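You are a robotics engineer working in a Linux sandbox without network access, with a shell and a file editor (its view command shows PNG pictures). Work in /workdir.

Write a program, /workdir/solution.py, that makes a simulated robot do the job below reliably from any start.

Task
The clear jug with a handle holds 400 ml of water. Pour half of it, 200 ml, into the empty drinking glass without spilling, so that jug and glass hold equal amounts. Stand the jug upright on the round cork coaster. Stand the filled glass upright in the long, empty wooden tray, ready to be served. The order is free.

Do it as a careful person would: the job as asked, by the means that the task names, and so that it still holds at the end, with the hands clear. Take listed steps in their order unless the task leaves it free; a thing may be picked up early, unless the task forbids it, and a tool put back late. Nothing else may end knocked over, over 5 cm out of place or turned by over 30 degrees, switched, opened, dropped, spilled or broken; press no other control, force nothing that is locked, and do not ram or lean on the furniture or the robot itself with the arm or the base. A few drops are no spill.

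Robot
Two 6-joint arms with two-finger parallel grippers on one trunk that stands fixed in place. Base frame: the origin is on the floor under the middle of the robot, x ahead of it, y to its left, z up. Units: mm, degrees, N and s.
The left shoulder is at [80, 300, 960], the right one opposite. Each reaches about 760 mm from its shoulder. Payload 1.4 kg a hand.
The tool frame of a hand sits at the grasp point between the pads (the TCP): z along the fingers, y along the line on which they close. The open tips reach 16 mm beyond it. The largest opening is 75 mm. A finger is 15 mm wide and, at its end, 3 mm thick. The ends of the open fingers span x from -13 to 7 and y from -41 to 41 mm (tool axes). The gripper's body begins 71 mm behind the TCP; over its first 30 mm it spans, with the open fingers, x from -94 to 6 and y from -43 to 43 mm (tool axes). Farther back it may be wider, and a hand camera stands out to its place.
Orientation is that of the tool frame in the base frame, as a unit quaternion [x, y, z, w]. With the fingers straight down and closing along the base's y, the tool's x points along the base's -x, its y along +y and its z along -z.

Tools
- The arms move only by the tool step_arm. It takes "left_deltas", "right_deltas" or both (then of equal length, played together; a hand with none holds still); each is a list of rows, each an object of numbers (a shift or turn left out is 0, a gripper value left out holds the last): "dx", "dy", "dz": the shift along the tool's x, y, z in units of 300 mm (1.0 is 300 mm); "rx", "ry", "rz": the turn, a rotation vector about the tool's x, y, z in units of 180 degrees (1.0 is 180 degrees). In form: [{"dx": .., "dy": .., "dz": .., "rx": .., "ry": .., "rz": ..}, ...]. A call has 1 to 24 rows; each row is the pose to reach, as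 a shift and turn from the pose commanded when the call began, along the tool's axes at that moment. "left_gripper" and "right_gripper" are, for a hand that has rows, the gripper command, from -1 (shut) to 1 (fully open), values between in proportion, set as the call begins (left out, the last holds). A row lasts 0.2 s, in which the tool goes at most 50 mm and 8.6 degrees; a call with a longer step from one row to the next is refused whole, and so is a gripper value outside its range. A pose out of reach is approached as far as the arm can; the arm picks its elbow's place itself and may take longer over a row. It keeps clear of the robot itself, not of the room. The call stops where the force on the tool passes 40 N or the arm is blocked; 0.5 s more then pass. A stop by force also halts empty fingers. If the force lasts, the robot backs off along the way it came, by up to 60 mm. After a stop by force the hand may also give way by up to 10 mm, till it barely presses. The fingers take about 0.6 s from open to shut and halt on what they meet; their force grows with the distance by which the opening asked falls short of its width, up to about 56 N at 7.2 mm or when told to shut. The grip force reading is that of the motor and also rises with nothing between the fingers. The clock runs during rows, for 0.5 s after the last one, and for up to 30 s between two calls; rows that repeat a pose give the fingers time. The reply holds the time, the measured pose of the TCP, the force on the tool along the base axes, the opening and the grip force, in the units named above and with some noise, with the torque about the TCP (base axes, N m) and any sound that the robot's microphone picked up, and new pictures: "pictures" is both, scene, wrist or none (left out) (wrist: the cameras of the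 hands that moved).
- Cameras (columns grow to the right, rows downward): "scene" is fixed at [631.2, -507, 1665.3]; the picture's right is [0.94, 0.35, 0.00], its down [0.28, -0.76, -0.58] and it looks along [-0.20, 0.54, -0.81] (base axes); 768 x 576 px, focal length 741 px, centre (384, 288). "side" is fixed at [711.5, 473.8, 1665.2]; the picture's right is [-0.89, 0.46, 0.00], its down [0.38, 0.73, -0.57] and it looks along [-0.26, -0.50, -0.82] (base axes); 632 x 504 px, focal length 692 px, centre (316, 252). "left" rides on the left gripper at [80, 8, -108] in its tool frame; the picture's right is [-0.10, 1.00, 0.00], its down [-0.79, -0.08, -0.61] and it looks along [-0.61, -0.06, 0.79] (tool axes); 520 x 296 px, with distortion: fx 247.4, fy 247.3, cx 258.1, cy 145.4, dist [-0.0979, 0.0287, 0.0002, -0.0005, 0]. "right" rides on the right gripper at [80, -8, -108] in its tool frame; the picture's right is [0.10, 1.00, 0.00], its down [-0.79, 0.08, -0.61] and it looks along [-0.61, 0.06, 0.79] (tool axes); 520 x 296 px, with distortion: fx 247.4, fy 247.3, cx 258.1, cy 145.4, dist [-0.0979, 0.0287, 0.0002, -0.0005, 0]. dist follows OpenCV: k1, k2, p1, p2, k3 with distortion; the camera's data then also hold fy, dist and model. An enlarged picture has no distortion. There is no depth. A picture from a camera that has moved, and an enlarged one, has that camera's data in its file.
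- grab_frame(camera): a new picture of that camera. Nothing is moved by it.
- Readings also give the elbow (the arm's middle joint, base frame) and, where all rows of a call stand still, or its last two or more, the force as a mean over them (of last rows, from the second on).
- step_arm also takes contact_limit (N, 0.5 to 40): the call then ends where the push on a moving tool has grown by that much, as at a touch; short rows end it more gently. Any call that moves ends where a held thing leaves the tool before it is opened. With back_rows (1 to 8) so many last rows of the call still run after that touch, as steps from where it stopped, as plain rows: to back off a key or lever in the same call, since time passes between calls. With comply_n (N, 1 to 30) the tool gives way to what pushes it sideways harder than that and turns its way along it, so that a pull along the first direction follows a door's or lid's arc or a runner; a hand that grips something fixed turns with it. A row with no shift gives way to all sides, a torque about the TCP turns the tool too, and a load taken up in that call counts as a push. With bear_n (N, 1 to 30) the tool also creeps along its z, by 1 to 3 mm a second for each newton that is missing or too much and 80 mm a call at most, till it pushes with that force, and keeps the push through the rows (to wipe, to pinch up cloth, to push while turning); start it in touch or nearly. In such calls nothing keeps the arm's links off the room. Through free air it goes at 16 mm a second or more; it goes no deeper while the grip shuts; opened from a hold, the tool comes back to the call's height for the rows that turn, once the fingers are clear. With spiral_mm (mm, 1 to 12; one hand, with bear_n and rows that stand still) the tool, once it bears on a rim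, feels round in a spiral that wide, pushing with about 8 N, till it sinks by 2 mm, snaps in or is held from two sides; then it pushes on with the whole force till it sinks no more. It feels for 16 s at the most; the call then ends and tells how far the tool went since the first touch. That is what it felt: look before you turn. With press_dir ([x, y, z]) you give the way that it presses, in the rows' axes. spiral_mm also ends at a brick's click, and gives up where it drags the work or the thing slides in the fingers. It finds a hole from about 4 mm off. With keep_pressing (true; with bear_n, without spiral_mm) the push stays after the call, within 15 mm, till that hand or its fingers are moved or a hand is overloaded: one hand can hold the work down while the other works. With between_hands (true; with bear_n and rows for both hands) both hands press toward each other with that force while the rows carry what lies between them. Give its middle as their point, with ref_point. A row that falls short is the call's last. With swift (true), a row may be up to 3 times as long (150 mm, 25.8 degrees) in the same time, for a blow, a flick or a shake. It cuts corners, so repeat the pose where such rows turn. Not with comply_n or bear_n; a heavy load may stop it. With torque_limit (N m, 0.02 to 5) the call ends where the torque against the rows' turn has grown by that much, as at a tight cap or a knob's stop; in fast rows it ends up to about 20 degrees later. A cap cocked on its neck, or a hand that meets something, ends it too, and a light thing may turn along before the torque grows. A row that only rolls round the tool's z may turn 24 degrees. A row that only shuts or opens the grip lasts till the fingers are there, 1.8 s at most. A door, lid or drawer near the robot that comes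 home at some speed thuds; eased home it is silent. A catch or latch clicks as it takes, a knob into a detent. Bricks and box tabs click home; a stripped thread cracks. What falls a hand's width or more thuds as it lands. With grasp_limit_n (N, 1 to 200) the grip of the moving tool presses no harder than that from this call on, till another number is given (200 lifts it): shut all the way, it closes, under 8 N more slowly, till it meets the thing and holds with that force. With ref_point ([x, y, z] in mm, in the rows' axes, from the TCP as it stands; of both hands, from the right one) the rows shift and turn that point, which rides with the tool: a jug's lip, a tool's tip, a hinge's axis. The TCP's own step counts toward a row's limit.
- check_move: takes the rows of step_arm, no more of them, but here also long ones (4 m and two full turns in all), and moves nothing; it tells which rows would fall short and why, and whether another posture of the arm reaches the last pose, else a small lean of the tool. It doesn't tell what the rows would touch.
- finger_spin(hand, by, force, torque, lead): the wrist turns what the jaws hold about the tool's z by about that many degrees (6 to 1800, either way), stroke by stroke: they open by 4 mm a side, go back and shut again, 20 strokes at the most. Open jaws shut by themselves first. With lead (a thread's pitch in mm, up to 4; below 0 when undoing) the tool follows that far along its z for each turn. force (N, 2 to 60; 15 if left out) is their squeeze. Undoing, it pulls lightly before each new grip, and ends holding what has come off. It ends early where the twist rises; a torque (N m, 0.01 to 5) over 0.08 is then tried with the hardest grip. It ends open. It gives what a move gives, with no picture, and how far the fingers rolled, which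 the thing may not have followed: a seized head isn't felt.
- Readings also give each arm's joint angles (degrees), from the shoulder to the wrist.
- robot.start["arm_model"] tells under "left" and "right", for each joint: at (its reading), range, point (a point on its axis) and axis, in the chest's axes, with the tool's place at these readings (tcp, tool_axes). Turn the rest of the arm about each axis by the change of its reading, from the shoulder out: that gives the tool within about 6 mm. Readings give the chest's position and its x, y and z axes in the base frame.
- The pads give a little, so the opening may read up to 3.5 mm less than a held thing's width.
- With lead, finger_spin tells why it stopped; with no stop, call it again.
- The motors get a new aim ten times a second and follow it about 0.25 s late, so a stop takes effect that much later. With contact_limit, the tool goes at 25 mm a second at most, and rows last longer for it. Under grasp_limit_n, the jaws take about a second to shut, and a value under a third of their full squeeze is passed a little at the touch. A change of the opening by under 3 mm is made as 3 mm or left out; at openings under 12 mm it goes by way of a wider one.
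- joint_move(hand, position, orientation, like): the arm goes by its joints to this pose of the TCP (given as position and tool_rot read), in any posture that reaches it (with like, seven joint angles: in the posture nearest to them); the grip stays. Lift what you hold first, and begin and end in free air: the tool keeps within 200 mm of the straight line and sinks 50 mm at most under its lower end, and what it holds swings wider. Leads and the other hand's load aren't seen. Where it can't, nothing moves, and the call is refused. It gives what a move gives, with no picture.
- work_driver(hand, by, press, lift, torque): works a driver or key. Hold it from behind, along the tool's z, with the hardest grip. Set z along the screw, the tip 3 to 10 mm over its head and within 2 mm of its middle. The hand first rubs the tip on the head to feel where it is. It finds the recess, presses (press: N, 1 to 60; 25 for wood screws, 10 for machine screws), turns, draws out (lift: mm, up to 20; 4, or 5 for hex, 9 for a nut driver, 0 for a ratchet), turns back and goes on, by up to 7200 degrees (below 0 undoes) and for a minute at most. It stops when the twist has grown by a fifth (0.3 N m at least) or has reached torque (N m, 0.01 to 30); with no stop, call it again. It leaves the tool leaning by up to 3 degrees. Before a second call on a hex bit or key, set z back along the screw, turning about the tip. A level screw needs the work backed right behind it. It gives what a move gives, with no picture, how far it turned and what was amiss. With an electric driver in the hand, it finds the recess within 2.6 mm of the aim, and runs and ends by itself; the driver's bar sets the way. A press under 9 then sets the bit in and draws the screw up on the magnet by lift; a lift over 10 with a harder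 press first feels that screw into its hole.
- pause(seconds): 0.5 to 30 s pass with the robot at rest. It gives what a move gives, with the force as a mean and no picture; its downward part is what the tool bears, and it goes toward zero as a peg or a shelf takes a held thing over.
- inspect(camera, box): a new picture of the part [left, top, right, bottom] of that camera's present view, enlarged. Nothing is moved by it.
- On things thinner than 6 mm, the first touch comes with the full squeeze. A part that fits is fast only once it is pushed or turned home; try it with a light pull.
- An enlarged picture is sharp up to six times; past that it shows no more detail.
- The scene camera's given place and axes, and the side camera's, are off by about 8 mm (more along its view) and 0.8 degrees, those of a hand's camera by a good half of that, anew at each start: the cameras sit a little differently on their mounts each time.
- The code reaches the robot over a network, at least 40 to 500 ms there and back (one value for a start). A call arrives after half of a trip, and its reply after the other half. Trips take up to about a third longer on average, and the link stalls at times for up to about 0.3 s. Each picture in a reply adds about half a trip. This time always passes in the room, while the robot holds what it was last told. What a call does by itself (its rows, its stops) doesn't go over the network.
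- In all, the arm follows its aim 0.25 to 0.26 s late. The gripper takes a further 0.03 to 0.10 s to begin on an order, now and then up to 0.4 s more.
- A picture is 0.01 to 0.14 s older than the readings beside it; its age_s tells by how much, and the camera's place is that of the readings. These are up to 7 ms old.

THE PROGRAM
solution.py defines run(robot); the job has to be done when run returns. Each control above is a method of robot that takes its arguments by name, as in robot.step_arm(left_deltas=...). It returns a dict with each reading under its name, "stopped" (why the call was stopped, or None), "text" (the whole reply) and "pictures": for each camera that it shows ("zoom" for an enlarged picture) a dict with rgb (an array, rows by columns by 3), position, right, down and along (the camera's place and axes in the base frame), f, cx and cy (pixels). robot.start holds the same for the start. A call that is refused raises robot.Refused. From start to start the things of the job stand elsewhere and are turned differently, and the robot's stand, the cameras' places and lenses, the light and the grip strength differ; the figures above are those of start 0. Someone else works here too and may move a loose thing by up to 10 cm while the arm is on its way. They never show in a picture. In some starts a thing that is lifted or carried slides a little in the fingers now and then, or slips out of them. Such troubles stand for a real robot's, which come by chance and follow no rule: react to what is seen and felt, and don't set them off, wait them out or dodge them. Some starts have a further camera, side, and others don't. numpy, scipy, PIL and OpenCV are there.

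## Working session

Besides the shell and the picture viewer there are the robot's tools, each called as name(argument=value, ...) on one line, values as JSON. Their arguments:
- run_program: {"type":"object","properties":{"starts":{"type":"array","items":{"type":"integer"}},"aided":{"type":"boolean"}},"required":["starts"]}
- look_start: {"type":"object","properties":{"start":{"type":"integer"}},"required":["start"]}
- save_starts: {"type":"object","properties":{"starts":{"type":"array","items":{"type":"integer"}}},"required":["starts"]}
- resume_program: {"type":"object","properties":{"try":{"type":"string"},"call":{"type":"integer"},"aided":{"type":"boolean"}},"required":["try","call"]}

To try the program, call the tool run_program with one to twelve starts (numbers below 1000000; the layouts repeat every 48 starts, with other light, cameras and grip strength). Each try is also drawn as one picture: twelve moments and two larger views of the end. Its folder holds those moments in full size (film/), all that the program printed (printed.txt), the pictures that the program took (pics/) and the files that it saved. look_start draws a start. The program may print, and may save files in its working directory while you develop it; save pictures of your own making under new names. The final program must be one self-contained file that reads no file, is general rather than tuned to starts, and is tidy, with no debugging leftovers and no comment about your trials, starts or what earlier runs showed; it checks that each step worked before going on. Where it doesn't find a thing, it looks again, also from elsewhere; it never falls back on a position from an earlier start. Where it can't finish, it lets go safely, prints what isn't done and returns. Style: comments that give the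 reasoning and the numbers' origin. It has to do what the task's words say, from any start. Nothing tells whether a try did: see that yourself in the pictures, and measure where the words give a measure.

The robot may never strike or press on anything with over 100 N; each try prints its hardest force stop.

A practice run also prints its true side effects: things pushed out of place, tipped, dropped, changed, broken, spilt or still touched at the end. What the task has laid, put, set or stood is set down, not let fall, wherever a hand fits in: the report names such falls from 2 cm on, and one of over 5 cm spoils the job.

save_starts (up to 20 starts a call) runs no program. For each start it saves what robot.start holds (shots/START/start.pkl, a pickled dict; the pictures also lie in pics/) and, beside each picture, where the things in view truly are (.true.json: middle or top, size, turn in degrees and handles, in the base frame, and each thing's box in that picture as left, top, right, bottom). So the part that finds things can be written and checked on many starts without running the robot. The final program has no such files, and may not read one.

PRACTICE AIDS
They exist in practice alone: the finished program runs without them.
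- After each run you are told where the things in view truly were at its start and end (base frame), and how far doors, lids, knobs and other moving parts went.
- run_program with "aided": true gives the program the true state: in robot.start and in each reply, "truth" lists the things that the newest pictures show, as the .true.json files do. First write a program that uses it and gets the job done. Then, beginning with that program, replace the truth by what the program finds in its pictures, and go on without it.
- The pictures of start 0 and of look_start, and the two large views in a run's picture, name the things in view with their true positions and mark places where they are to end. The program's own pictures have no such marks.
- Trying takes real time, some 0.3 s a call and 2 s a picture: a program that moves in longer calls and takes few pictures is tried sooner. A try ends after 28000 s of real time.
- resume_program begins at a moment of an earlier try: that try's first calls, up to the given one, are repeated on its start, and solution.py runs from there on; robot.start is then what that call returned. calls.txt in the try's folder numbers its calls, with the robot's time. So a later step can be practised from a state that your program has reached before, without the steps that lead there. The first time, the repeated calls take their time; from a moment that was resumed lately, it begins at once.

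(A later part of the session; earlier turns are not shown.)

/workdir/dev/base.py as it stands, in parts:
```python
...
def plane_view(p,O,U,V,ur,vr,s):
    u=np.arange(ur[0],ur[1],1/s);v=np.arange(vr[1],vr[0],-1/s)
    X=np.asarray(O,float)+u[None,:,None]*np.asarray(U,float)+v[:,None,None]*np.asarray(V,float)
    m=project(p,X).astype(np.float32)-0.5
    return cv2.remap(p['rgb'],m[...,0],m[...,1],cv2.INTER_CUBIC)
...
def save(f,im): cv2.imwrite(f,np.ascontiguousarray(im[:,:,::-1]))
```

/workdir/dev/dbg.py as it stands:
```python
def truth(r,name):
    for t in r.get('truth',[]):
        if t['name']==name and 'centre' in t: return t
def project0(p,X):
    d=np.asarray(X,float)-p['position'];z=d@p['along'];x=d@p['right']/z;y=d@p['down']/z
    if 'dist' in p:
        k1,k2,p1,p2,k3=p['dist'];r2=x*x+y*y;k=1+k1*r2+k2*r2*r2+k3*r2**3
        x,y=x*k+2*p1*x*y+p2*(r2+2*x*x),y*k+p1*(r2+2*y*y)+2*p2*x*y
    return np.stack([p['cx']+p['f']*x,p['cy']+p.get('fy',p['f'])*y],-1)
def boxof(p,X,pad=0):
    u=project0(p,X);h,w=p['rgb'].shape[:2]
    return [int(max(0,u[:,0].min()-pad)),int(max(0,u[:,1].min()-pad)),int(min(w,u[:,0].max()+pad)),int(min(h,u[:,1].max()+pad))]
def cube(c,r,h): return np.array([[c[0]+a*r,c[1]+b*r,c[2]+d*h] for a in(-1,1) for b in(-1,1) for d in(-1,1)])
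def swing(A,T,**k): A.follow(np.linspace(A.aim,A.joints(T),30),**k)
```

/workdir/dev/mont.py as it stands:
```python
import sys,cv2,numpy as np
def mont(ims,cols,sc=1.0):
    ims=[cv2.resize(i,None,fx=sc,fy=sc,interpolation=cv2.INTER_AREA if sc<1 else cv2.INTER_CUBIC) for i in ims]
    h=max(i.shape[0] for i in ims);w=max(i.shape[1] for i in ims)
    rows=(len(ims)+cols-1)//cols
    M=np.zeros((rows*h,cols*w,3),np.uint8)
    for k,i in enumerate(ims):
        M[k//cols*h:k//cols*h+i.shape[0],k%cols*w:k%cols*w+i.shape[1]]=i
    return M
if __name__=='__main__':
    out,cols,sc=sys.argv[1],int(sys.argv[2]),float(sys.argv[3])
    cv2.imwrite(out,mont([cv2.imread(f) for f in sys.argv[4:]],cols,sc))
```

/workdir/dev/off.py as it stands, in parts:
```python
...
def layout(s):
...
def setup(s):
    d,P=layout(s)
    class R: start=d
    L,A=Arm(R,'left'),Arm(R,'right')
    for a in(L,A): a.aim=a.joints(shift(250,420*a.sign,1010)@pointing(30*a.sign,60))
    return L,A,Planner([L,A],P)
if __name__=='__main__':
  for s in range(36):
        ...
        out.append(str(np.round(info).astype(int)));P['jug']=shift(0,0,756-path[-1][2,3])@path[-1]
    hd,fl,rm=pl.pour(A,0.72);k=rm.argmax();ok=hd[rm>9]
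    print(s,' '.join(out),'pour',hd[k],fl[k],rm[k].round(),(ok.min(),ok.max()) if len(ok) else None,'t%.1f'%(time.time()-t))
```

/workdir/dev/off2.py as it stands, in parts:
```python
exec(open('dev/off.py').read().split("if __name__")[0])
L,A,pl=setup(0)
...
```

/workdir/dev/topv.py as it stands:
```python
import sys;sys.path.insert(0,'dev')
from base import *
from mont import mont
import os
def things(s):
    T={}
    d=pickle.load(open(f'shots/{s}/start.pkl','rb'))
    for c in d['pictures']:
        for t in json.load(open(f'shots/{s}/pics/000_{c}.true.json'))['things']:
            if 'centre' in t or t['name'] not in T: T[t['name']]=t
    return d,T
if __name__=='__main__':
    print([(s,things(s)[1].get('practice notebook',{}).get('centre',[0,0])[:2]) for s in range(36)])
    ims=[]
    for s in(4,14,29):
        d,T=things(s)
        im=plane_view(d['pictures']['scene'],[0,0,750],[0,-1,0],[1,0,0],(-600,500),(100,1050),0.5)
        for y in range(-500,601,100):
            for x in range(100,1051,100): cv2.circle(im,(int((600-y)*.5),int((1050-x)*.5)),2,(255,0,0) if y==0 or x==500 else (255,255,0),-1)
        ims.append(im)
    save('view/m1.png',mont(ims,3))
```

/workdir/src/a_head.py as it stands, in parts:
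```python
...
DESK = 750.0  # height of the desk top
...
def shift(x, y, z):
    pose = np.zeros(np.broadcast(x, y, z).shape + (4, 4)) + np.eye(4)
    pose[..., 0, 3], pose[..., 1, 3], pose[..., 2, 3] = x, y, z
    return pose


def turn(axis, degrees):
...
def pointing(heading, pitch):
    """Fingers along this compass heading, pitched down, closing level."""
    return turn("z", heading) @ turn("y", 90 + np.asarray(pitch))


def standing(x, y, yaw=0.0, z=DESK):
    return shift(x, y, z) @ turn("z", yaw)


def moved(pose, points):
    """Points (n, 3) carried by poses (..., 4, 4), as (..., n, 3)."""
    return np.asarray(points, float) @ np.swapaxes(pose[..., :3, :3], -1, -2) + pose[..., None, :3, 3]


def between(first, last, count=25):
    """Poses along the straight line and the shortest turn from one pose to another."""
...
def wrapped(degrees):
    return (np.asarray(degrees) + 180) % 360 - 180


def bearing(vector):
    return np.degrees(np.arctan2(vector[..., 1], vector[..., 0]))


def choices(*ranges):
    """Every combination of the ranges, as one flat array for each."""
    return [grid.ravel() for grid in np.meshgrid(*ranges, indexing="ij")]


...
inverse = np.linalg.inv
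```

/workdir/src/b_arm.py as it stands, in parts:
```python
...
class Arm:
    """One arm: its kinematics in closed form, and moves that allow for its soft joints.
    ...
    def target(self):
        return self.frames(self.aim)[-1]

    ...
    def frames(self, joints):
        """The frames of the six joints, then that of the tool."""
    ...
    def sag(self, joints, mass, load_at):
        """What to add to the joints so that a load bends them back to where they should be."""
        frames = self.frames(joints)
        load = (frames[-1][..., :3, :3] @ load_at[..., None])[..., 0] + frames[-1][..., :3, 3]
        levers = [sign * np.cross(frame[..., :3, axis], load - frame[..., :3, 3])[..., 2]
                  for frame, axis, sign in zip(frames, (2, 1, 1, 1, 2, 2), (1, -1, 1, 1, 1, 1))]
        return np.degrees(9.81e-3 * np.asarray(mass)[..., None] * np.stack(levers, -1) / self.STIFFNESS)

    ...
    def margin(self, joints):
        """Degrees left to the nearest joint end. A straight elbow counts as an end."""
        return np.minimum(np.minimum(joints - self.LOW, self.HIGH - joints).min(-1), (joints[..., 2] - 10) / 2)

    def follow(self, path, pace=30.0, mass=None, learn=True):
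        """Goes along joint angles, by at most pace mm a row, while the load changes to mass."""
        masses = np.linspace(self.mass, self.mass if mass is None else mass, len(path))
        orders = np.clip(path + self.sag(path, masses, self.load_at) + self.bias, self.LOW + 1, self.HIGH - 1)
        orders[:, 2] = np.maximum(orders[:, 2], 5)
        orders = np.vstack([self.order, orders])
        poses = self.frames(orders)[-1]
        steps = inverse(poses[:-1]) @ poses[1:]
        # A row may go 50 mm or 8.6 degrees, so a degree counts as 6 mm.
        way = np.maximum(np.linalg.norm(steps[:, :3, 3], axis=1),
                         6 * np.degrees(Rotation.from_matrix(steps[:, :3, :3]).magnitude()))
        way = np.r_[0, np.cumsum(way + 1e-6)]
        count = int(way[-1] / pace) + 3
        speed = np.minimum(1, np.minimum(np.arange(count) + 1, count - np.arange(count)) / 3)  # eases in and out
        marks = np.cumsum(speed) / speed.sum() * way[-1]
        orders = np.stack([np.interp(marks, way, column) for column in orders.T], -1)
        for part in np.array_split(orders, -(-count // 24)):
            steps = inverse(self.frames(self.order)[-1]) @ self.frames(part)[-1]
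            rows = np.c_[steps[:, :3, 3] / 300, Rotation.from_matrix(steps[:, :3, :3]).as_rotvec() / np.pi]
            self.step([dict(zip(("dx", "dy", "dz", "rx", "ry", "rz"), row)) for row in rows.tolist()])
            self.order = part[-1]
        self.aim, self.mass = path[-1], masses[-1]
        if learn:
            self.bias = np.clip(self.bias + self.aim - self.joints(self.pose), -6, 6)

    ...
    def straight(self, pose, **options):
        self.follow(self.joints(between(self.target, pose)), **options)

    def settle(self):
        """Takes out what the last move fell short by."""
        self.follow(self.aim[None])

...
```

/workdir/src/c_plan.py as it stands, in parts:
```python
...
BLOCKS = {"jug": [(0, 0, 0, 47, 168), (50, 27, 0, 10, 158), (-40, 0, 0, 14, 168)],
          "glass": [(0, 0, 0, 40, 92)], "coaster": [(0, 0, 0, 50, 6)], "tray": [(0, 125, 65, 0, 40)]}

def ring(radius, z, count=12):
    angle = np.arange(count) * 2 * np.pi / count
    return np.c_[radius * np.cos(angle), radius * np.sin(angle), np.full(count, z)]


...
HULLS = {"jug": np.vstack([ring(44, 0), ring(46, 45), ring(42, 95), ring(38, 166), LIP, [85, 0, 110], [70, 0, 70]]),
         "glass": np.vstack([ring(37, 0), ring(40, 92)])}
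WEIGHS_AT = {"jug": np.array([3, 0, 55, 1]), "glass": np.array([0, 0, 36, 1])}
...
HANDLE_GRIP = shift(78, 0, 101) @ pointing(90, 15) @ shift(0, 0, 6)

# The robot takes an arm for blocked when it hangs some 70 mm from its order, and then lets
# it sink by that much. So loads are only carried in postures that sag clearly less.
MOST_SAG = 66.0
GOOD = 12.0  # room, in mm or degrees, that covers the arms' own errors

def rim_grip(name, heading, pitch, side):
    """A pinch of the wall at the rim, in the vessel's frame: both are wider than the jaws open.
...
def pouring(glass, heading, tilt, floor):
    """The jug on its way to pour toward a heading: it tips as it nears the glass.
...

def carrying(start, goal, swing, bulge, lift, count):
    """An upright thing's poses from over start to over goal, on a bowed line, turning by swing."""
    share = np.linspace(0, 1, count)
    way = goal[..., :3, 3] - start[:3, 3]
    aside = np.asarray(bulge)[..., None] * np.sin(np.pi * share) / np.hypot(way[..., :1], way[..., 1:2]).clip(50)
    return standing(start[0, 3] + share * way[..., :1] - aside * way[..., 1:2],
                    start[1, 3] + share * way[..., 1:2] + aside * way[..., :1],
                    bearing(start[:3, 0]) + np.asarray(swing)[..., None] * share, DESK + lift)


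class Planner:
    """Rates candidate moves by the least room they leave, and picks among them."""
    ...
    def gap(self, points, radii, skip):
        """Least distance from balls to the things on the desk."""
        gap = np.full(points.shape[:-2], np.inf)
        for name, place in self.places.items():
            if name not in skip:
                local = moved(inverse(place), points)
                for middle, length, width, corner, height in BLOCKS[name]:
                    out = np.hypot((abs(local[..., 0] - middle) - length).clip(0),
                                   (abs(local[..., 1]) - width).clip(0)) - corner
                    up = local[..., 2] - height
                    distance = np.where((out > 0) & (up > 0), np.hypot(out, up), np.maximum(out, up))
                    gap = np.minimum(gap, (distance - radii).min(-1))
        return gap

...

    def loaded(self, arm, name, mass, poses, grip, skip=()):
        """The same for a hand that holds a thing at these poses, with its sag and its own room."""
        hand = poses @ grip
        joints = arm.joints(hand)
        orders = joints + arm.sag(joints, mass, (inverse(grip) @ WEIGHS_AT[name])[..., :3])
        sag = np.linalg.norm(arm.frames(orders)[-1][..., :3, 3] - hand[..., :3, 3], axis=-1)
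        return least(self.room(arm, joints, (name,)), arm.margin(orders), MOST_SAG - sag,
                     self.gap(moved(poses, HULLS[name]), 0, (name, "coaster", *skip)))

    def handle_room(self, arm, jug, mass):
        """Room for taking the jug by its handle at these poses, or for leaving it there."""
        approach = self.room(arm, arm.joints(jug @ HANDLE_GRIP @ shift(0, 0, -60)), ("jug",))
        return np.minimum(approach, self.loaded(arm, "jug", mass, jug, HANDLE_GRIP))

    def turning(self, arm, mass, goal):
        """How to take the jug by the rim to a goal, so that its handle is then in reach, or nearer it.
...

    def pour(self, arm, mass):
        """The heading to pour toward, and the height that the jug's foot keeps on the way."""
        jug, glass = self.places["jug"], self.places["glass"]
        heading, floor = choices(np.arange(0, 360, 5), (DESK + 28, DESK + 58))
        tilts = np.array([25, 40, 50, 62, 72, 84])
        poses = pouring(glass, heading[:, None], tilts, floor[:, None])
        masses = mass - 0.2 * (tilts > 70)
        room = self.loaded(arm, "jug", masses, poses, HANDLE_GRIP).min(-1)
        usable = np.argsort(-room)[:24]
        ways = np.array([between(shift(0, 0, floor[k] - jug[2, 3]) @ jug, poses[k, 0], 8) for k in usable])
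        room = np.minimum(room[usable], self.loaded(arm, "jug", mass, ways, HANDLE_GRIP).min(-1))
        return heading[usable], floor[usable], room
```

```bash
cd /workdir; python - <<'E'
import pickle,numpy as np
np.set_printoptions(linewidth=200,suppress=True,precision=1)
E
cut -c1-200 runs/020*/printed.txt | head -12; ls runs/020*; cat runs/020*/calls.txt | tail -5
```

```text
(380, -15, (0, 0, -1), 3) stopped in row 3 (right hand): the arm was blocked; the commanded pose dev [25.  8. 61.] 14.2 [ 0.6  0.2 -2.9] z 868.0 -> 855.6
(420, -15, (0, 0, -1), 3) stopped in row 3 (right hand): the arm was blocked; the commanded pose dev [25.  7. 61.] 14.3 [-1.4 -0.8 -5.1] z 893.7 -> 861.0
(420, -15, (0, 0, -1), 1) stopped in row 3 (right hand): the arm was blocked; the commanded pose dev [15.  5. 46.] 9.2 [  4.    1.3 -10. ] z 914.2 -> 862.2
(460, -15, 'to') stopped in row 6 (right hand): the arm was blocked; the commanded pose dev [0. 0. 0.] 0.0 [-0.9  1.  -4.1] z 862.2 -> 872.9
Traceback (most recent call last):
  File "solution.py", line 381, in go
    try: A.straight(T,learn=False,**k);rec(tag,1);return True
         ~~~~~~~~~~^^^^^^^^^^^^^^^^^^^
  File "solution.py", line 195, in straight
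    self.follow(self.joints(between(self.target, pose)), **options)
    ~~~~~~~~~~~^^^^^^^^^^^^^^^^^^^^^^^^^^^^^^^^^^^^^^^^^^^^^^^^^^^^
  File "solution.py", line 181, in follow
calls.txt
film
film.png
pics
printed.txt
solution.py
92 140.5 s step_arm
93 142.3 s step_arm
94 147.9 s step_arm
95 150.3 s step_arm
96 155.7 s step_arm
```

```bash
cd /workdir; python - <<'E'
s=open('src/c_plan.py').read()
s=s[:s.index("    def pour(self")]
s=s.replace("def loaded(self, arm, name, mass, poses, grip, skip=()):","def loaded(self, arm, name, mass, poses, grip, skip=(), most_sag=MOST_SAG):").replace("arm.margin(orders), MOST_SAG - sag","arm.margin(orders), most_sag - sag")
s=s.replace('''# The robot takes an arm for blocked when it hangs some 70 mm from its order, and then lets
# it sink by that much. So loads are only carried in postures that sag clearly less.
MOST_SAG = 66.0''','''# The robot takes an arm for blocked when it comes to rest some 65 mm from its order, and then
# lets it sink by that much. So a loaded arm only rests in postures that sag clearly less.
MOST_SAG = 65.0''')
s=s.replace('''def carrying(''','''def looking(arm, point, heading, pitch, back, up):
    """Hand poses that put the hand's camera so far back from a point and over it."""
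    return (standing(point[0], point[1], heading, point[2]) @ shift(-back, 0, up) @ pointing(0, pitch)
            @ shift(-80, -8 * arm.sign, 108))


def carrying(''')
s+='''    def pour(self, arm, mass, grip):
        """The heading to pour toward, and the height that the jug's foot keeps on the way."""
        jug, glass = self.places["jug"], self.places["glass"]
        heading, floor = choices(np.arange(0, 360, 3), (DESK + 42, DESK + 68))
        tilts = np.array([READY, 50, 62, 72, 84])
        poses = pouring(glass, heading[:, None], tilts, floor[:, None])
        room = self.loaded(arm, "jug", mass - 0.2 * (tilts > 70), poses, grip).min(-1)
        usable = np.argsort(-room)[:30]
        ways = np.array([between(shift(0, 0, floor[k] - jug[2, 3]) @ jug, poses[k, 0], 9) for k in usable])
        # The way there is made without a halt, so its sag doesn't count.
        way = self.loaded(arm, "jug", mass, ways, grip, most_sag=np.inf).min(-1)
        room = np.minimum(room[usable], way + 4)
        best = (np.minimum(room, 1.5 * GOOD) + 0.05 * room - 0.1 * floor[usable]).argmax()
        return heading[usable[best]], floor[usable[best]], (room[best], way[best])

    def watch(self, arm, other, heading, floor, grip):
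        """A pose from which this hand's camera sees the glass and, aslant, the jug's mouth."""
        glass = self.places["glass"]
        jugs = pouring(glass, heading, np.array([READY, 60, 84]), floor)
        aslant, pitch, back, up = choices(np.arange(-100, 101, 10), (45, 50, 55, 60), (200, 225, 250), (60, 80, 100))
        poses = looking(arm, glass[:3, 3] + [0, 0, 92], heading + 180 + aslant, pitch, back, up)
        joints = arm.joints(poses)
        balls = arm.balls(joints)
        to_jug = np.linalg.norm(balls[:, :, None] - moved(jugs, HULLS["jug"]).reshape(-1, 3), axis=-1).min(-1)
        room = np.minimum(self.room(arm, joints, ("jug",), other.balls(other.joints(jugs @ grip))),
                          (to_jug - Arm.RADII).min(-1) - 15)
        score = (np.minimum(room, 1.5 * GOOD) - 0.15 * abs(abs(aslant) - 45) - 0.3 * abs(pitch - 50)
                 - 0.04 * abs(back - 215) - 0.05 * abs(up - 80))
        best = score.argmax()
        return poses[best], (room[best], aslant[best], pitch[best], back[best], up[best])

    def serving(self, mass):
        """Which arm takes the glass by what grip, and where in the tray it stands it."""
        glass, tray = self.places["glass"], self.places["tray"]
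        plans = []
        for arm in self.arms:
            for pitch, side in zip(*choices(np.arange(35, 66, 5), (-1, 1))):
                grip = rim_grip("glass", 0, pitch, side)
                yaw = np.arange(-120, 121, 10)
                picks = standing(*glass[:2, 3], yaw[:, None], DESK + np.array([0, 45]))
                pick = self.loaded(arm, "glass", mass, picks, grip).min(-1)
                along, end_yaw = choices(np.arange(-66, 67, 11), yaw)
                spots = moved(tray, np.c_[along, 0 * along, 0 * along])
                ends = standing(spots[:, :1], spots[:, 1:2], end_yaw[:, None], DESK + np.array([4, 62]))
                end = self.loaded(arm, "glass", mass, ends, grip, ("tray",)).min(-1)
                first = (np.minimum(pick, 2 * GOOD) - 0.02 * abs(yaw - bearing(glass[:3, 3] - arm.base))).argmax()
                last = (np.minimum(end, GOOD) + 0.1 * end - 0.03 * abs(along) - 0.01 * abs(end_yaw - yaw[first])).argmax()
                room = min(pick[first], end[last])
                score = min(room, GOOD) + 0.1 * room - 0.03 * abs(along[last]) + 0.05 * pitch
                plans.append((score, room, arm, yaw[first], grip, along[last], end_yaw[last], pitch))
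        return max(plans, key=lambda plan: plan[0])[1:]

'''
s=s.replace("GOOD = 12.0","READY = 40.0  # a tilt at which the jug is still far from running over\nGOOD = 12.0")
open('src/c_plan.py','w').write(s)
s=open('dev/off.py').read()
s=s[:s.index("    hd,fl,rm=")]+'''    hd,fl,rm=pl.pour(A,0.72,HANDLE_GRIP);w,wi=pl.watch(L,A,hd,fl,HANDLE_GRIP)
    P['jug']=shift(0,0,6)@P['coaster']@turn('z',bearing(P['coaster'][:3,3]-A.base)-53-bearing(P['coaster'][:3,0]));sv=pl.serving(0.45)
    print(s,' '.join(out),'pour',hd,fl,np.round(rm),'watch',np.round(wi).astype(int),'serve',round(sv[0]),sv[1].side,sv[2],sv[4:],'t%.1f'%(time.time()-t))
np.set_printoptions(legacy='1.25')
'''
s=s.replace("if __name__","np.set_printoptions(legacy='1.25')\nif __name__")
open('dev/off.py','w').write(s)
E
python dev/off.py
```

```text
0 h-431 [ 23  25  60 -80   0] h24 pour 90 792.0 [18. 33.] watch [ 18 -10  50 225  60] serve 12 left -30 (0, -30, 35) t1.8
1 h9 [17 20 55 30  0] h19 pour 102 792.0 [17. 27.] watch [ 18 -10  50 225 100] serve 23 left -20 (0, -10, 45) t1.4
2 h-544 [ 26  21  65 -60   0] h20 pour 93 792.0 [20. 22.] watch [ 21 -20  50 225  80] serve 12 left -40 (22, -10, 35) t1.4
3 h-136 [ 19  18  55 170   0] h18 pour 75 792.0 [18. 23.] watch [ -6  20  45 250 100] serve -14 right 50 (66, 0, 35) t1.6
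4 h-718 [ 10  23  45 -80  70] h24 pour 81 792.0 [18. 32.] watch [ 12  10  45 250 100] serve 12 left -100 (66, -40, 35) t1.4
5 h-425 [ 13 -11  55 160   0] h-11 [38 15 60 30  0] h15 pour 93 792.0 [20. 16.] watch [ 20 -20  50 225  80] serve 14 left -40 (0, -40, 35) t2.4
6 h-457 [  22   21   60 -110    0] h21 pour 87 792.0 [19. 26.] watch [ 18 -10  50 225  60] serve 12 right 30 (0, 30, 35) t1.4
7 h-500 [ 11  16  45 160  70] h16 pour 105 792.0 [20. 20.] watch [ 21 -30  50 200  80] serve 14 left -20 (0, -20, 35) t1.5
8 h-174 [ 14  24  50 140   0] h23 pour 102 792.0 [20. 20.] watch [ 22 -30  50 225  80] serve 15 left -40 (0, -50, 35) t1.7
9 h12 pour 111 792.0 [20. 22.] watch [ 20 -40  50 200  80] serve 13 right 60 (0, 20, 35) t0.4
10 h-516 [  14   25   55 -110    0] h24 pour 99 792.0 [18. 34.] watch [ 18 -20  55 225  80] serve -20 left -30 (-66, -20, 35) t1.6
11 h-105 [ 22  19  60 -60   0] h18 pour 87 792.0 [18. 22.] watch [ 19   0  50 250  80] serve -15 right 60 (66, 10, 35) t1.5
12 h-61 [ 32  15  65 -40   0] h15 pour 183 792.0 [12. 11.] watch [ 44 -50  50 225  80] serve 13 left -50 (-33, -50, 35) t1.6
13 h-467 [ 14  14  55 120   0] h14 pour 90 792.0 [19. 30.] watch [ 19 -20  55 225  60] serve 13 left -30 (-33, -30, 35) t1.3
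14 h-7 [21 22 55 30  0] h22 pour 84 792.0 [15. 28.] watch [ 12  10  45 250 100] serve 11 right 30 (66, 30, 35) t1.6
15 h-26 [ 15  23  45 -10   0] h22 pour 99 792.0 [20. 26.] watch [ 18 -20  55 225  80] serve 17 left -30 (0, -50, 35) t1.4
16 h-513 [ 28  16  60 -70   0] h16 pour 90 792.0 [15. 19.] watch [ 18   0  55 250  60] serve 14 left -20 (0, -20, 35) t1.2
17 h-499 [  13   17   50 -110    0] h16 pour 90 792.0 [19. 19.] watch [ 18 -10  50 225  60] serve 13 left -30 (0, -30, 35) t1.6
18 h0 [26 21 55 70  0] h21 pour 87 792.0 [19. 25.] watch [ 18 -10  50 225  60] serve 15 right 10 (0, 20, 35) t1.8
19 h18 pour 105 792.0 [20. 35.] watch [ 21 -20  50 225  80] serve 13 left 0 (44, -30, 35) t0.5
20 h0 [22 25 55 40  0] h24 pour 111 792.0 [20. 24.] watch [ 22 -30  50 225  80] serve 19 left -70 (0, -20, 40) t1.5
21 h16 pour 87 792.0 [19. 24.] watch [ 18 -10  50 225  60] serve 12 left -30 (-33, -40, 35) t0.4
22 h-387 [ 6 13 50 80  0] h13 pour 105 792.0 [20. 17.] watch [ 20 -30  50 225  80] serve 13 left -50 (33, -20, 35) t1.4
23 h-51 [ 23  18  60 110   0] h19 pour 96 792.0 [17. 13.] watch [ 22 -30  50 225  80] serve 14 left -40 (0, -40, 40) t1.4
24 h-35 [ 25  15  65 130   0] h15 pour 93 792.0 [18. 14.] watch [ 20 -20  50 225  60] serve 14 left -30 (0, -30, 35) t1.4
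25 h-485 [  15   17   55 -130    0] h17 pour 81 792.0 [17. 20.] watch [ 12  10  45 250 100] serve -26 right 10 (-22, 30, 35) t1.3
26 h-433 [  15   20   55 -160    0] h19 pour 96 792.0 [20. 20.] watch [ 22 -20  50 225  80] serve -8 right 40 (0, 30, 35) t1.2
27 h-58 [ 22  19  60 150   0] h18 pour 96 792.0 [19. 20.] watch [ 23 -20  50 225  80] serve 17 left -30 (0, -20, 40) t1.6
28 h-61 [ 18  21  55 140   0] h20 pour 75 792.0 [17. 26.] watch [ -6  20  45 250 100] serve -21 left 10 (-66, -10, 35) t1.4
29 h-113 [ 23  19  60 160   0] h18 pour 93 792.0 [18. 24.] watch [ 19 -10  50 250  80] serve 14 left -30 (0, -30, 40) t1.3
30 h16 pour 90 818.0 [19. 23.] watch [ 18 -10  50 225  60] serve 22 right 40 (0, 50, 40) t0.5
31 h5 [24 16 45 40  0] h16 pour 78 792.0 [18. 21.] watch [ 12  10  45 250 100] serve 12 right 50 (0, 0, 35) t1.6
32 h15 pour 99 792.0 [20. 16.] watch [ 19 -30  50 200  80] serve 22 left -30 (0, -50, 40) t0.5
33 h11 pour 96 792.0 [19. 19.] watch [ 22 -10  50 250  80] serve 11 left -30 (0, -10, 35) t0.4
34 h-573 [ 14  25  55 -40   0] h24 pour 87 792.0 [20. 28.] watch [ 21 -10  50 250  80] serve 13 left -40 (0, -40, 35) t1.6
35 h-4 [13 21 45 10  0] h21 pour 102 792.0 [19. 26.] watch [ 18 -10  50 250  80] serve 17 left -20 (0, -20, 40) t1.4
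```

```bash
cd /workdir; cat > dev/off2.py <<'E'
exec(open('dev/off.py').read().split("if __name__")[0])
L,A,pl=setup(0)
for s in range(36):
    d,P=layout(s);al=np.arange(-70,71,10);sp=moved(P['tray'],np.c_[al,0*al,0*al])
    print(s,[int(np.linalg.norm(sp[:,:2]-a.base[:2],axis=1).min()) for a in(L,A)],[int(np.linalg.norm(P['glass'][:2,3]-a.base[:2])) for a in(L,A)],end=' | ')
print()
for pitch in(25,30,35,45):
  for side in (1,):
    print('pitch',pitch,'side',side,' '.join('%7d'%a for a in range(-45,46,15)))
    for r in(600,640,680,700,720,740):
        g=rim_grip('glass',0,pitch,side);poses=standing(60+r,-300,np.arange(-45,46,15),812);hand=poses@g;q=A.joints(hand)
        o=q+A.sag(q,0.45,(inverse(g)@WEIGHS_AT['glass'])[:3])
        print('%15d'%r,' '.join('%3d/%3d'%x for x in zip(q[:,2],np.linalg.norm(A.frames(o)[-1][:,:3,3]-hand[:,:3,3],axis=1))),'low',int((A.balls(A.joints(shift(0,0,-58)@hand))[3,9,2]-27)))
E
python dev/off2.py
```

```text
0 [603, 725] [472, 578] | 1 [532, 614] [359, 591] | 2 [644, 720] [464, 493] | 3 [760, 711] [606, 589] | 4 [672, 677] [543, 566] | 5 [596, 658] [466, 498] | 6 [718, 649] [496, 535] | 7 [595, 637] [358, 501] | 8 [595, 605] [395, 469] | 9 [650, 660] [308, 466] | 10 [720, 794] [380, 545] | 11 [738, 711] [506, 583] | 12 [635, 636] [482, 374] | 13 [639, 745] [465, 519] | 14 [683, 676] [513, 641] | 15 [587, 658] [390, 549] | 16 [644, 721] [467, 656] | 17 [599, 683] [469, 556] | 18 [655, 656] [492, 524] | 19 [645, 678] [339, 527] | 20 [556, 623] [306, 481] | 21 [669, 647] [494, 549] | 22 [631, 690] [353, 477] | 23 [579, 650] [463, 433] | 24 [591, 620] [470, 514] | 25 [750, 726] [543, 575] | 26 [741, 703] [433, 516] | 27 [608, 624] [415, 506] | 28 [719, 748] [595, 577] | 29 [620, 695] [433, 561] | 30 [639, 552] [475, 552] | 31 [762, 648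] [569, 552] | 32 [557, 639] [405, 497] | 33 [676, 656] [419, 557] | 34 [599, 669] [502, 499] | 35 [570, 601] [356, 564] | 
pitch 25 side 1     -45     -30     -15       0      15      30      45
            600  43/ 35  63/ 40  75/ 46  81/ 50  83/ 50  80/ 47  71/ 41 low 784
            640   0/ 37  45/ 43  59/ 49  67/ 52  69/ 53  65/ 49  55/ 44 low 784
            680 -53/ 88   6/ 46  38/ 52  49/ 56  52/ 56  47/ 52  32/ 47 low 784
            700 -81/174 -25/ 44  22/ 54  37/ 57  41/ 57  35/ 54   7/ 48 low 784
            720 -109/289 -52/ 86 -12/ 50  20/ 58  25/ 59  15/ 55 -24/ 43 low 784
            740 -139/428 -80/171 -40/ 63 -15/ 54  -9/ 56 -20/ 49 -51/ 81 low 784
pitch 30 side 1     -45     -30     -15       0      15      30      45
            600  34/ 34  57/ 39  69/ 44  75/ 48  77/ 48  74/ 45  65/ 40 low 797
            640 -18/ 33  35/ 42  52/ 47  60/ 50  62/ 51  59/ 48  48/ 43 low 797
            680 -72/144 -18/ 39  26/ 50  40/ 53  43/ 54  38/ 51  18/ 45 low 797
            700 -101/250 -45/ 67  -7/ 48  24/ 55  29/ 55  21/ 52 -17/ 39 low 797
            720 -130/382 -73/144 -34/ 51 -10/ 51  -3/ 54 -13/ 46 -44/ 61 low 797
            740 -161/533 -102/253 -61/106 -37/ 57 -30/ 50 -40/ 58 -71/135 low 794
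pitch 35 side 1     -45     -30     -15       0      15      30      45
            600  22/ 33  49/ 38  62/ 42  69/ 45  71/ 46  68/ 44  59/ 39 low 809
            640 -38/ 51  20/ 41  42/ 45  52/ 48  54/ 48  51/ 46  39/ 41 low 809
            680 -93/218 -40/ 55  -3/ 45  26/ 51  31/ 51  25/ 48 -10/ 37 low 809
            700 -122/343 -68/125 -30/ 43  -7/ 47   0/ 51  -9/ 44 -37/ 46 low 809
            720 -152/489 -96/228 -57/ 93 -34/ 48 -26/ 43 -36/ 47 -64/110 low 807
            740 -183/612 -126/358 -86/185 -62/104 -54/ 82 -63/107 -93/211 low 801
pitch 45 side 1     -45     -30     -15       0      15      30      45
            600 -25/ 29  25/ 34  43/ 38  51/ 40  54/ 41  52/ 39  44/ 36 low 835
            640 -79/164 -34/ 41  -2/ 38  26/ 42  31/ 43  28/ 41   0/ 37 low 835
            680 -136/412 -89/200 -55/ 83 -33/ 39 -25/ 33 -31/ 35 -53/ 75 low 832
            700 -167/565 -118/323 -83/173 -61/ 98 -52/ 73 -58/ 89 -80/162 low 824
            720 -199/552 -149/468 -112/292 -89/194 -80/160 -86/183 -109/279 low 812
            740 -231/428 -180/617 -142/434 -119/319 -109/277 -116/305 -139/419 low 798
```

```bash
cd /workdir; cat > dev/t2.py <<'E'
import sys;sys.path.insert(0,'dev')
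from topv import *
print([(s,np.round(things(s)[0]['right_position']).tolist(),things(s)[1]['practice notebook']['centre'][:2] if 'practice notebook' in things(s)[1] else None) for s in range(36) if abs(things(s)[0]['right_position'][1]+300)>10 or abs(things(s)[0]['right_position'][0]-398)>10])
ims=[]
for s,c in((19,'side'),(9,'side'),(13,'side'),(12,'scene')):
    d,T=things(s);print(s,T['practice notebook']['centre']);ims.append(d['pictures'][c]['rgb'])
    if s in(19,12):
        im=plane_view(d['pictures'][c],[0,0,0],[0,-1,0],[1,0,0],(-200,1400),(-400,1200),0.36)
        for y in range(-1400,201,200):
            for x in range(-400,1201,200): cv2.circle(im,(int((200-y)*.36),int((1200-x)*.36)),2,(255,0,0) if y==0 or x==0 else (255,255,0),-1)
        ims.append(im)
save('view/m1.png',mont(ims,3,0.75))
E
python dev/t2.py
```

```text
[(12, [253.0, -598.0, 891.0], [420.0, 250.0]), (27, [302.0, -563.0, 888.0], [420.0, 250.0]), (30, [304.0, -300.0, 885.0], [757.0, 163.0]), (31, [268.0, -589.0, 883.0], [470.0, 250.0])]
19 [470.0, 300.0, 758.0]
9 [420.0, 350.0, 758.0]
13 [520.0, 350.0, 758.0]
12 [420.0, 250.0, 758.0]
```

View /workdir/view/m1.png

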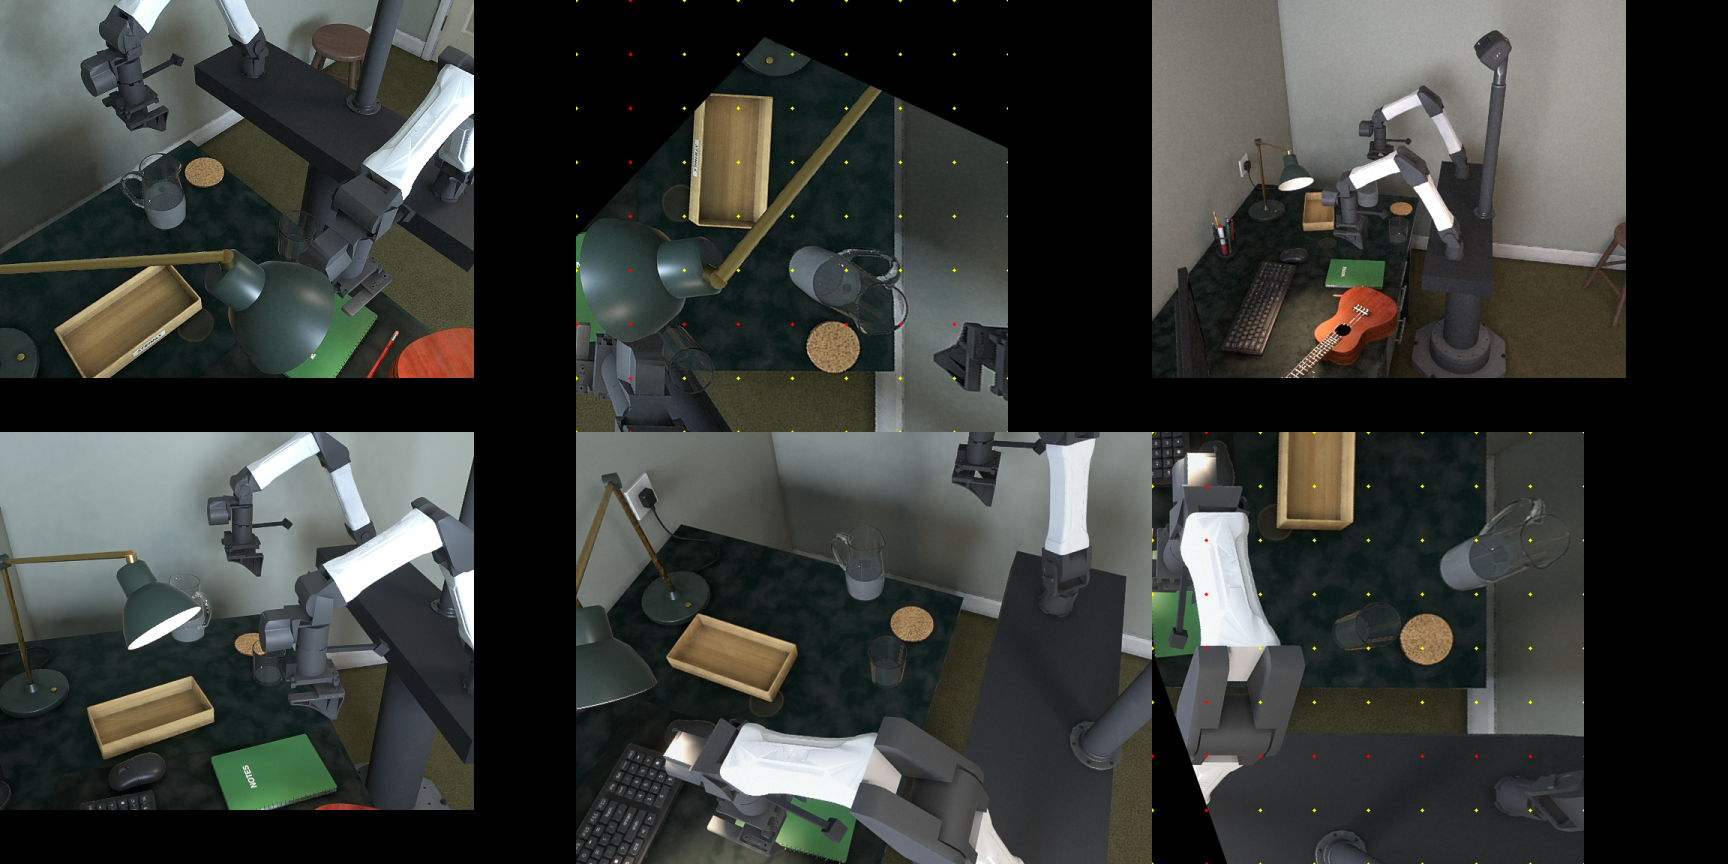

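```bash
cd /workdir; df -h /workdir | tail -1; python - <<'E'
s=open('src/b_arm.py').read()
s=s.replace("(joints[..., 2] - 10) / 2)","(joints[..., 2] - 5) / 1.5)")
s=s.replace("def follow(self, path, pace=30.0, mass=None, learn=True):","def follow(self, path, pace=30.0, mass=None, learn=True, halts=True):")
s=s.replace("        count = int(way[-1] / pace) + 3\n","        count = int(way[-1] / pace) + 3\n        if not halts:\n            count = min(count, max(24, int(way[-1] / 45) + 3))\n")
s=s.replace("""        masses = np.linspace(self.mass, self.mass if mass is None else mass, len(path))
""","""        mass = self.mass if mass is None else mass
        masses = np.linspace(self.mass, mass, len(path)) if np.isscalar(mass) else mass
""")
open('src/b_arm.py','w').write(s)
s=open('src/c_plan.py').read()
s=s.replace('''"tray": [(0, 125, 65, 0, 40)]}''','''"tray": [(0, 125, 65, 0, 40)],
          "trunk": [(0, 120, 480, 0, 130)]}''')
s=s.replace("for name, place in self.places.items():","for name, place in {**self.places, \"trunk\": standing(0, 0)}.items():")
s=s.replace("(45, 50, 55, 60), (200, 225, 250), (60, 80, 100))","(40, 45, 50, 55), (200, 225, 250, 280), (60, 80, 100))")
s=s.replace("choices(np.arange(35, 66, 5), (-1, 1))","choices((25, 30, 35, 42, 50, 60), (-1, 1))")
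s=s.replace('''                along, end_yaw = choices(np.arange(-66, 67, 11), yaw)
                spots = moved(tray, np.c_[along, 0 * along, 0 * along])
''','''                along, across, end_yaw = choices(np.arange(-72, 73, 12), (-12, 0, 12), np.arange(-60, 61, 10))
                spots = moved(tray, np.c_[along, across, 0 * along])
                cost = 0.03 * abs(along) + 0.1 * (abs(along) - 55).clip(0) + 0.3 * abs(across)
''')
s=s.replace("0.1 * end - 0.03 * abs(along) - 0.01","0.1 * end - cost - 0.01").replace("0.1 * room - 0.03 * abs(along[last]) + 0.05 * pitch","0.1 * room - cost[last] + 0.1 * min(pitch, 42)")
s=s.replace("grip, along[last], end_yaw[last], pitch))","grip, (along[last], across[last]), end_yaw[last], pitch))")
s+='''    def viewpoint(self, arm, name, heading, pitch=62):
        """A pose, near this heading and pitch, from which the hand's camera sees all of a thing."""
        height = {"jug": 166, "glass": 92, "coaster": 6, "tray": 40}[name]
        aside, tipped, back, up = choices(np.arange(-90, 91, 15), np.arange(-20, 11, 5), (-30, 0, 30), (0, 30, 60))
        poses = looking(arm, self.places[name][:3, 3], heading + aside, pitch + tipped,
                        190 + 0.3 * height + back, 150 + 0.6 * height + up)
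        room = self.room(arm, arm.joints(poses))
        score = np.minimum(room, 1.5 * GOOD) - 0.1 * abs(aside) - 0.3 * abs(tipped) - 0.05 * abs(back) - 0.05 * up
        return poses[score.argmax()], room[score.argmax()]

    def route(self, arm, pose):
        """Joint angles to a pose through free air, arching over what is in the way."""
        share = np.linspace(0, 1, 41)[:, None]
        arch = np.minimum(1, 5 * np.minimum(share, 1 - share)) * [0, 1, 0, 0, 0, 0]
        line = arm.aim + share * (arm.joints(pose) - arm.aim)
        routes = line + np.array([0, 6, 12, 20, 30])[:, None, None] * arch
        room = self.room(arm, routes)
        enough = min(2 * GOOD, room[0, 0], room[0, -1])
        return routes[(np.minimum(room.min(-1), enough) - 0.5 * np.arange(len(routes))).argmax()], room.min(-1)

'''
open('src/c_plan.py','w').write(s)
E
python dev/off.py | cut -c1-200 | sed 's/.*watch/watch/' | awk '{printf "%d %s\n", NR-1, $0}' | egrep '^(3|4|10|11|14|25|26|28|31|0) '
cat > dev/job_aided.py <<'E'
NAMES={'jug':'water jug','glass':'tumbler','coaster':'coaster','tray':'string tray'}
class Counted:
    def __init__(s,robot): s.robot=robot;s.n=0;s.start=robot.start;s.Refused=robot.Refused
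    def __getattr__(s,k):
        def f(**kw):
            s.n+=1;r=getattr(s.robot,k)(**kw)
            for l in r['text'].split('\n'):
                if 'reach' in l or 'sound' in l or 'heard' in l: print('!!',s.n,l[:200])
            return r
        return f
def run(robot):
    import pickle
    robot=Counted(robot);L,A=Arm(robot,'left'),Arm(robot,'right');P={};pl=Planner([L,A],P);log=[]
    def note(r,names=NAMES):
        for k in names:
            for t in r['truth']:
                if t['name']==NAMES[k] and ('centre' in t or k=='tray'):
                    c=t.get('centre',t.get('top'));P[k]=standing(c[0],c[1],t['yaw'],c[2]-84 if k=='jug' else 750 if k!='glass' else c[2]-46)
                    if k=='jug': P[k]=P[k]@shift(-17.5,0,0)
    note(robot.start)
    mounts={a.side:inverse(a.pose)@np.r_[np.c_[tuple(robot.start['pictures'][a.side][k] for k in('right','down','along','position'))],[[0,0,0,1]]] for a in(L,A)}
    def shot(tag,cam,pts=None):
        p=dict(robot.start['pictures'][cam])
        if cam in mounts:
            C=(L if cam=='left' else A).pose@mounts[cam];p.update(right=C[:3,0],down=C[:3,1],along=C[:3,2],position=C[:3,3])
        b=None if pts is None else boxof(p,pts)
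        r=robot.grab_frame(camera=cam) if b is None or b[2]-b[0]<20 or b[3]-b[1]<20 else robot.inspect(camera=cam,box=b)
        log.append(dict(tag=tag,cam=cam,n=robot.n,key=list(r['pictures'])[0],truth=r['truth'],left=L.pose,right=A.pose,places=dict(P)));pickle.dump(log,open('log.pkl','wb'));return r
    def around(name,pad=25):
        h={'jug':166,'glass':92,'coaster':6,'tray':40}[name];r={'jug':70,'glass':40,'coaster':50,'tray':130}[name]
        return moved(P[name],np.vstack([ring(r+pad,-pad/2),ring(r+pad,h+pad/2)]))
    def travel(arm,pose,tag=''):
        route,room=pl.route(arm,pose)
        if room.max()<5: print('route',tag,room.round())
        arm.follow(route,pace=40)
    def park(arm): travel(arm,shift(230,520*arm.sign,1000)@pointing(50*arm.sign,60),'park')
    def look(arm,name,heading,tag=''):
        pose,room=pl.viewpoint(arm,name,heading)
        if room<8: print('view',name,room)
        travel(arm,pose,'look');arm.settle();shot('look '+name+tag+' plain',arm.side);note(shot('look '+name+tag,arm.side,around(name)),[name])
    def take(arm,name,grip,mass):
        arm.settle();arm.grip(0);arm.load_at=(inverse(grip)@WEIGHS_AT[name])[:3]
        arm.follow(np.array([arm.aim]*9),mass=mass,pace=8,learn=False);print('took',name,arm.opening)
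    def put(arm,pose,opening):
        path=arm.joints(between(arm.target,pose));arm.follow(np.vstack([path,[path[-1]]*9]),mass=np.r_[[arm.mass]*len(path),np.linspace(arm.mass,0,9)],pace=6,learn=False,halts=False)
        arm.grip(opening)
    def pinch(arm,name,grip,mass):
        look(arm,name,bearing((P[name]@grip)[:3,2]));arm.grip(44)
        arm.straight(shift(0,0,48)@P[name]@grip);arm.settle();shot('over '+name+' plain',arm.side);J=P[name];note(shot('over '+name,arm.side,around(name,15)),[name])
        if name=='glass': P[name]=standing(*P[name][:2,3],bearing(J[:3,0]))
        arm.straight(P[name]@grip,pace=10);take(arm,name,grip,mass)
    def report(tag,name,exp):
        for cam in('scene','side'):
            t=truth(shot(tag,cam,moved(exp,np.vstack([ring(100,-20),ring(100,180)]))),NAMES[name])
            if t: print(tag,'d',(inverse(exp)@[*t['centre'],1]-([17.5,0,84,1] if name=='jug' else [0,0,46,1]))[:3].round(),'yaw',round(float(wrapped(t['yaw']-bearing(exp[:3,0])))),'tilt',t['tilt'],'of',round(np.degrees(np.arccos(exp[2,2].clip(-1,1)))));return t
    for a in(L,A): a.straight(shift(*a.target[:2,3],990)@pointing(bearing(a.target[:3,3]-a.base),70))
    for a in(L,A): park(a)
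    area=cube([560,-50,830],330,90)
    for cam in('scene','side'):
        note(shot('area',cam,area))
    for cam in('scene','side'):
        for k in('jug','glass'): shot('zoom '+k,cam,around(k,40))
    for k in range(3):
        if pl.handle_room(A,P['jug'],0.72)>0.8*GOOD: break
        look(A,'coaster',bearing(P['coaster'][:3,3]-A.base))
        goal=shift(0,0,6)@P['coaster'];grip,path,info=pl.turning(A,0.72,goal);print('turn',np.round(info))
        pinch(A,'jug',grip,0.72)
        A.straight(path[0]@grip,pace=8,learn=False);A.follow(A.joints(path@grip),pace=22);A.settle()
        end=shift(0,0,756-path[-1][2,3])@path[-1];report('over coaster','jug',A.pose@inverse(grip))
        put(A,shift(0,0,-2)@end@grip,44);A.straight(shift(0,0,70)@A.target,pace=15);P['jug']=end;report('on coaster','jug',end);note(dict(truth=log[-1]['truth']),['jug'])
    A.grip(75);look(A,'jug',bearing((P['jug']@HANDLE_GRIP)[:3,2]),' handle');A.grip(32)
    A.straight(P['jug']@HANDLE_GRIP@shift(0,0,-60));A.settle();shot('before handle plain','right');shot('before handle','right',moved(P['jug'],cube([50,0,90],55,70)))
    home=P['jug'];A.straight(home@HANDLE_GRIP,pace=8);take(A,'jug',HANDLE_GRIP,0.72)
    grip=shift(78,0,101)@turn('y',5)@shift(-78,0,-101)@HANDLE_GRIP
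    heading,floor,info=pl.pour(A,0.72,grip);pose,wi=pl.watch(L,A,heading,floor,grip);print('pour',heading,floor,np.round(info),np.round(wi))
    A.straight(shift(0,0,floor-home[2,3])@home@grip,pace=8,learn=False);report('lifted','jug',A.pose@inverse(grip));shot('held','right')
    del P['jug'];A.straight(pouring(P['glass'],heading,READY,floor)@grip,pace=20,halts=False)
    travel(L,pose,'watch');L.settle();shot('watch plain','left');shot('empty','left',around('glass',15));tilt=READY;true=0
    while True:
        new=tilt+(10 if true<52 else 3 if true<60 else 1.5)
        A.follow(A.joints(pouring(P['glass'],heading,np.linspace(tilt,new,6),floor)@grip),pace=12,mass=0.72-0.2*np.clip((true-64)/8,0,1));tilt=new
        if true>58: robot.pause(seconds=1.5)
        r=shot('pour','left',around('glass',15));t=truth(r,'water jug')
        if tilt<52 or true>70 or not t: shot('mouth','left',moved(P['glass'],cube([0,0,120],55,100)));t=report('t%d'%tilt,'jug',A.pose@inverse(grip))
        true=t['tilt'] if t else tilt;log[-1]['true']=true
        if true>=72 or tilt>80: break
    robot.pause(seconds=2)
    A.follow(A.joints(pouring(P['glass'],heading,np.linspace(tilt,READY,20),floor)@grip),pace=25,mass=0.52);robot.pause(seconds=2);shot('poured','left',around('glass',15));park(L)
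    yaws=np.arange(0,360,5);ends=standing(*P['coaster'][:2,3],yaws,756);room=pl.handle_room(A,ends,0.52);end=ends[(np.minimum(room,18)-0.02*abs(wrapped(yaws-heading-180))).argmax()]
    A.straight(shift(0,0,floor-756)@end@grip,pace=20,halts=False);A.settle();report('over coaster','jug',A.pose@inverse(grip))
    put(A,shift(0,0,-2)@end@grip,32);A.straight(end@HANDLE_GRIP@shift(0,0,-60),pace=10);P['jug']=end;report('on coaster','jug',end)
    A.grip(75);look(A,'jug',bearing((end@HANDLE_GRIP)[:3,2]),' after');park(A)
    room,arm,yaw,grip,spot,end_yaw,pitch=pl.serving(0.42);print('serve',round(room),arm.side,yaw,spot,end_yaw,pitch)
    look(arm,'tray',end_yaw)
    P['glass']=standing(*P['glass'][:2,3],yaw);g0=P['glass']
    look0=look
    def look(arm,name,heading,tag=''): look0(arm,name,heading,tag);P['glass']=standing(*P['glass'][:2,3],yaw)
    pinch(arm,'glass',grip,0.42)
    end=standing(*moved(P['tray'],[[*spot,0]])[0,:2],end_yaw,754);path=carrying(P['glass'],end,end_yaw-yaw,0,62,30)
    arm.straight(path[0]@grip,pace=8,learn=False);arm.follow(arm.joints(path@grip),pace=20,halts=False);shot('held glass',arm.side);report('over tray','glass',arm.pose@inverse(grip))
    put(arm,shift(0,0,-2)@end@grip,44);arm.straight(shift(0,0,50)@arm.target,pace=12);P['glass']=end;arm.grip(75);look0(arm,'glass',end_yaw,' served');park(arm);report('in tray','glass',end)
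    for cam in('scene','side'): shot('area end',cam,area)
E
cat src/a_head.py src/b_arm.py src/c_plan.py dev/dbg.py dev/job_aided.py > solution.py
```

```text
/dev/vda        252G  1.8G   80G   3% /
0 watch [ 18 -10  50 225  60] serve 18 left -30 ((-24, 0), 0, 42) t2.0
3 watch [ 18  20  45 280 100] serve 11 right 0 ((48, -12), 50, 25) t2.1
4 watch [ 26  10  50 280  80] serve 13 left -50 ((48, 0), 10, 30) t1.8
10 watch [ 18 -20  55 225  80] serve 6 left -50 ((-24, 0), 10, 25) t2.0
11 watch [ 26  10  50 280  80] serve 10 right 70 ((72, 0), -10, 25) t1.6
14 watch [ 19  10  50 280  60] serve 12 right 90 ((0, 0), 60, 25) t1.9
25 watch [ 24  10  50 280  80] serve 5 right 70 ((0, 0), 0, 25) t1.9
26 watch [ 22 -20  50 225  80] serve 12 right 60 ((12, 0), -20, 25) t1.8
28 watch [ 18  20  45 280 100] serve 8 left 0 ((-72, 0), -50, 25) t1.8
31 watch [ 22  10  50 280  80] serve 14 right 50 ((0, 0), 20, 35) t2.3
```

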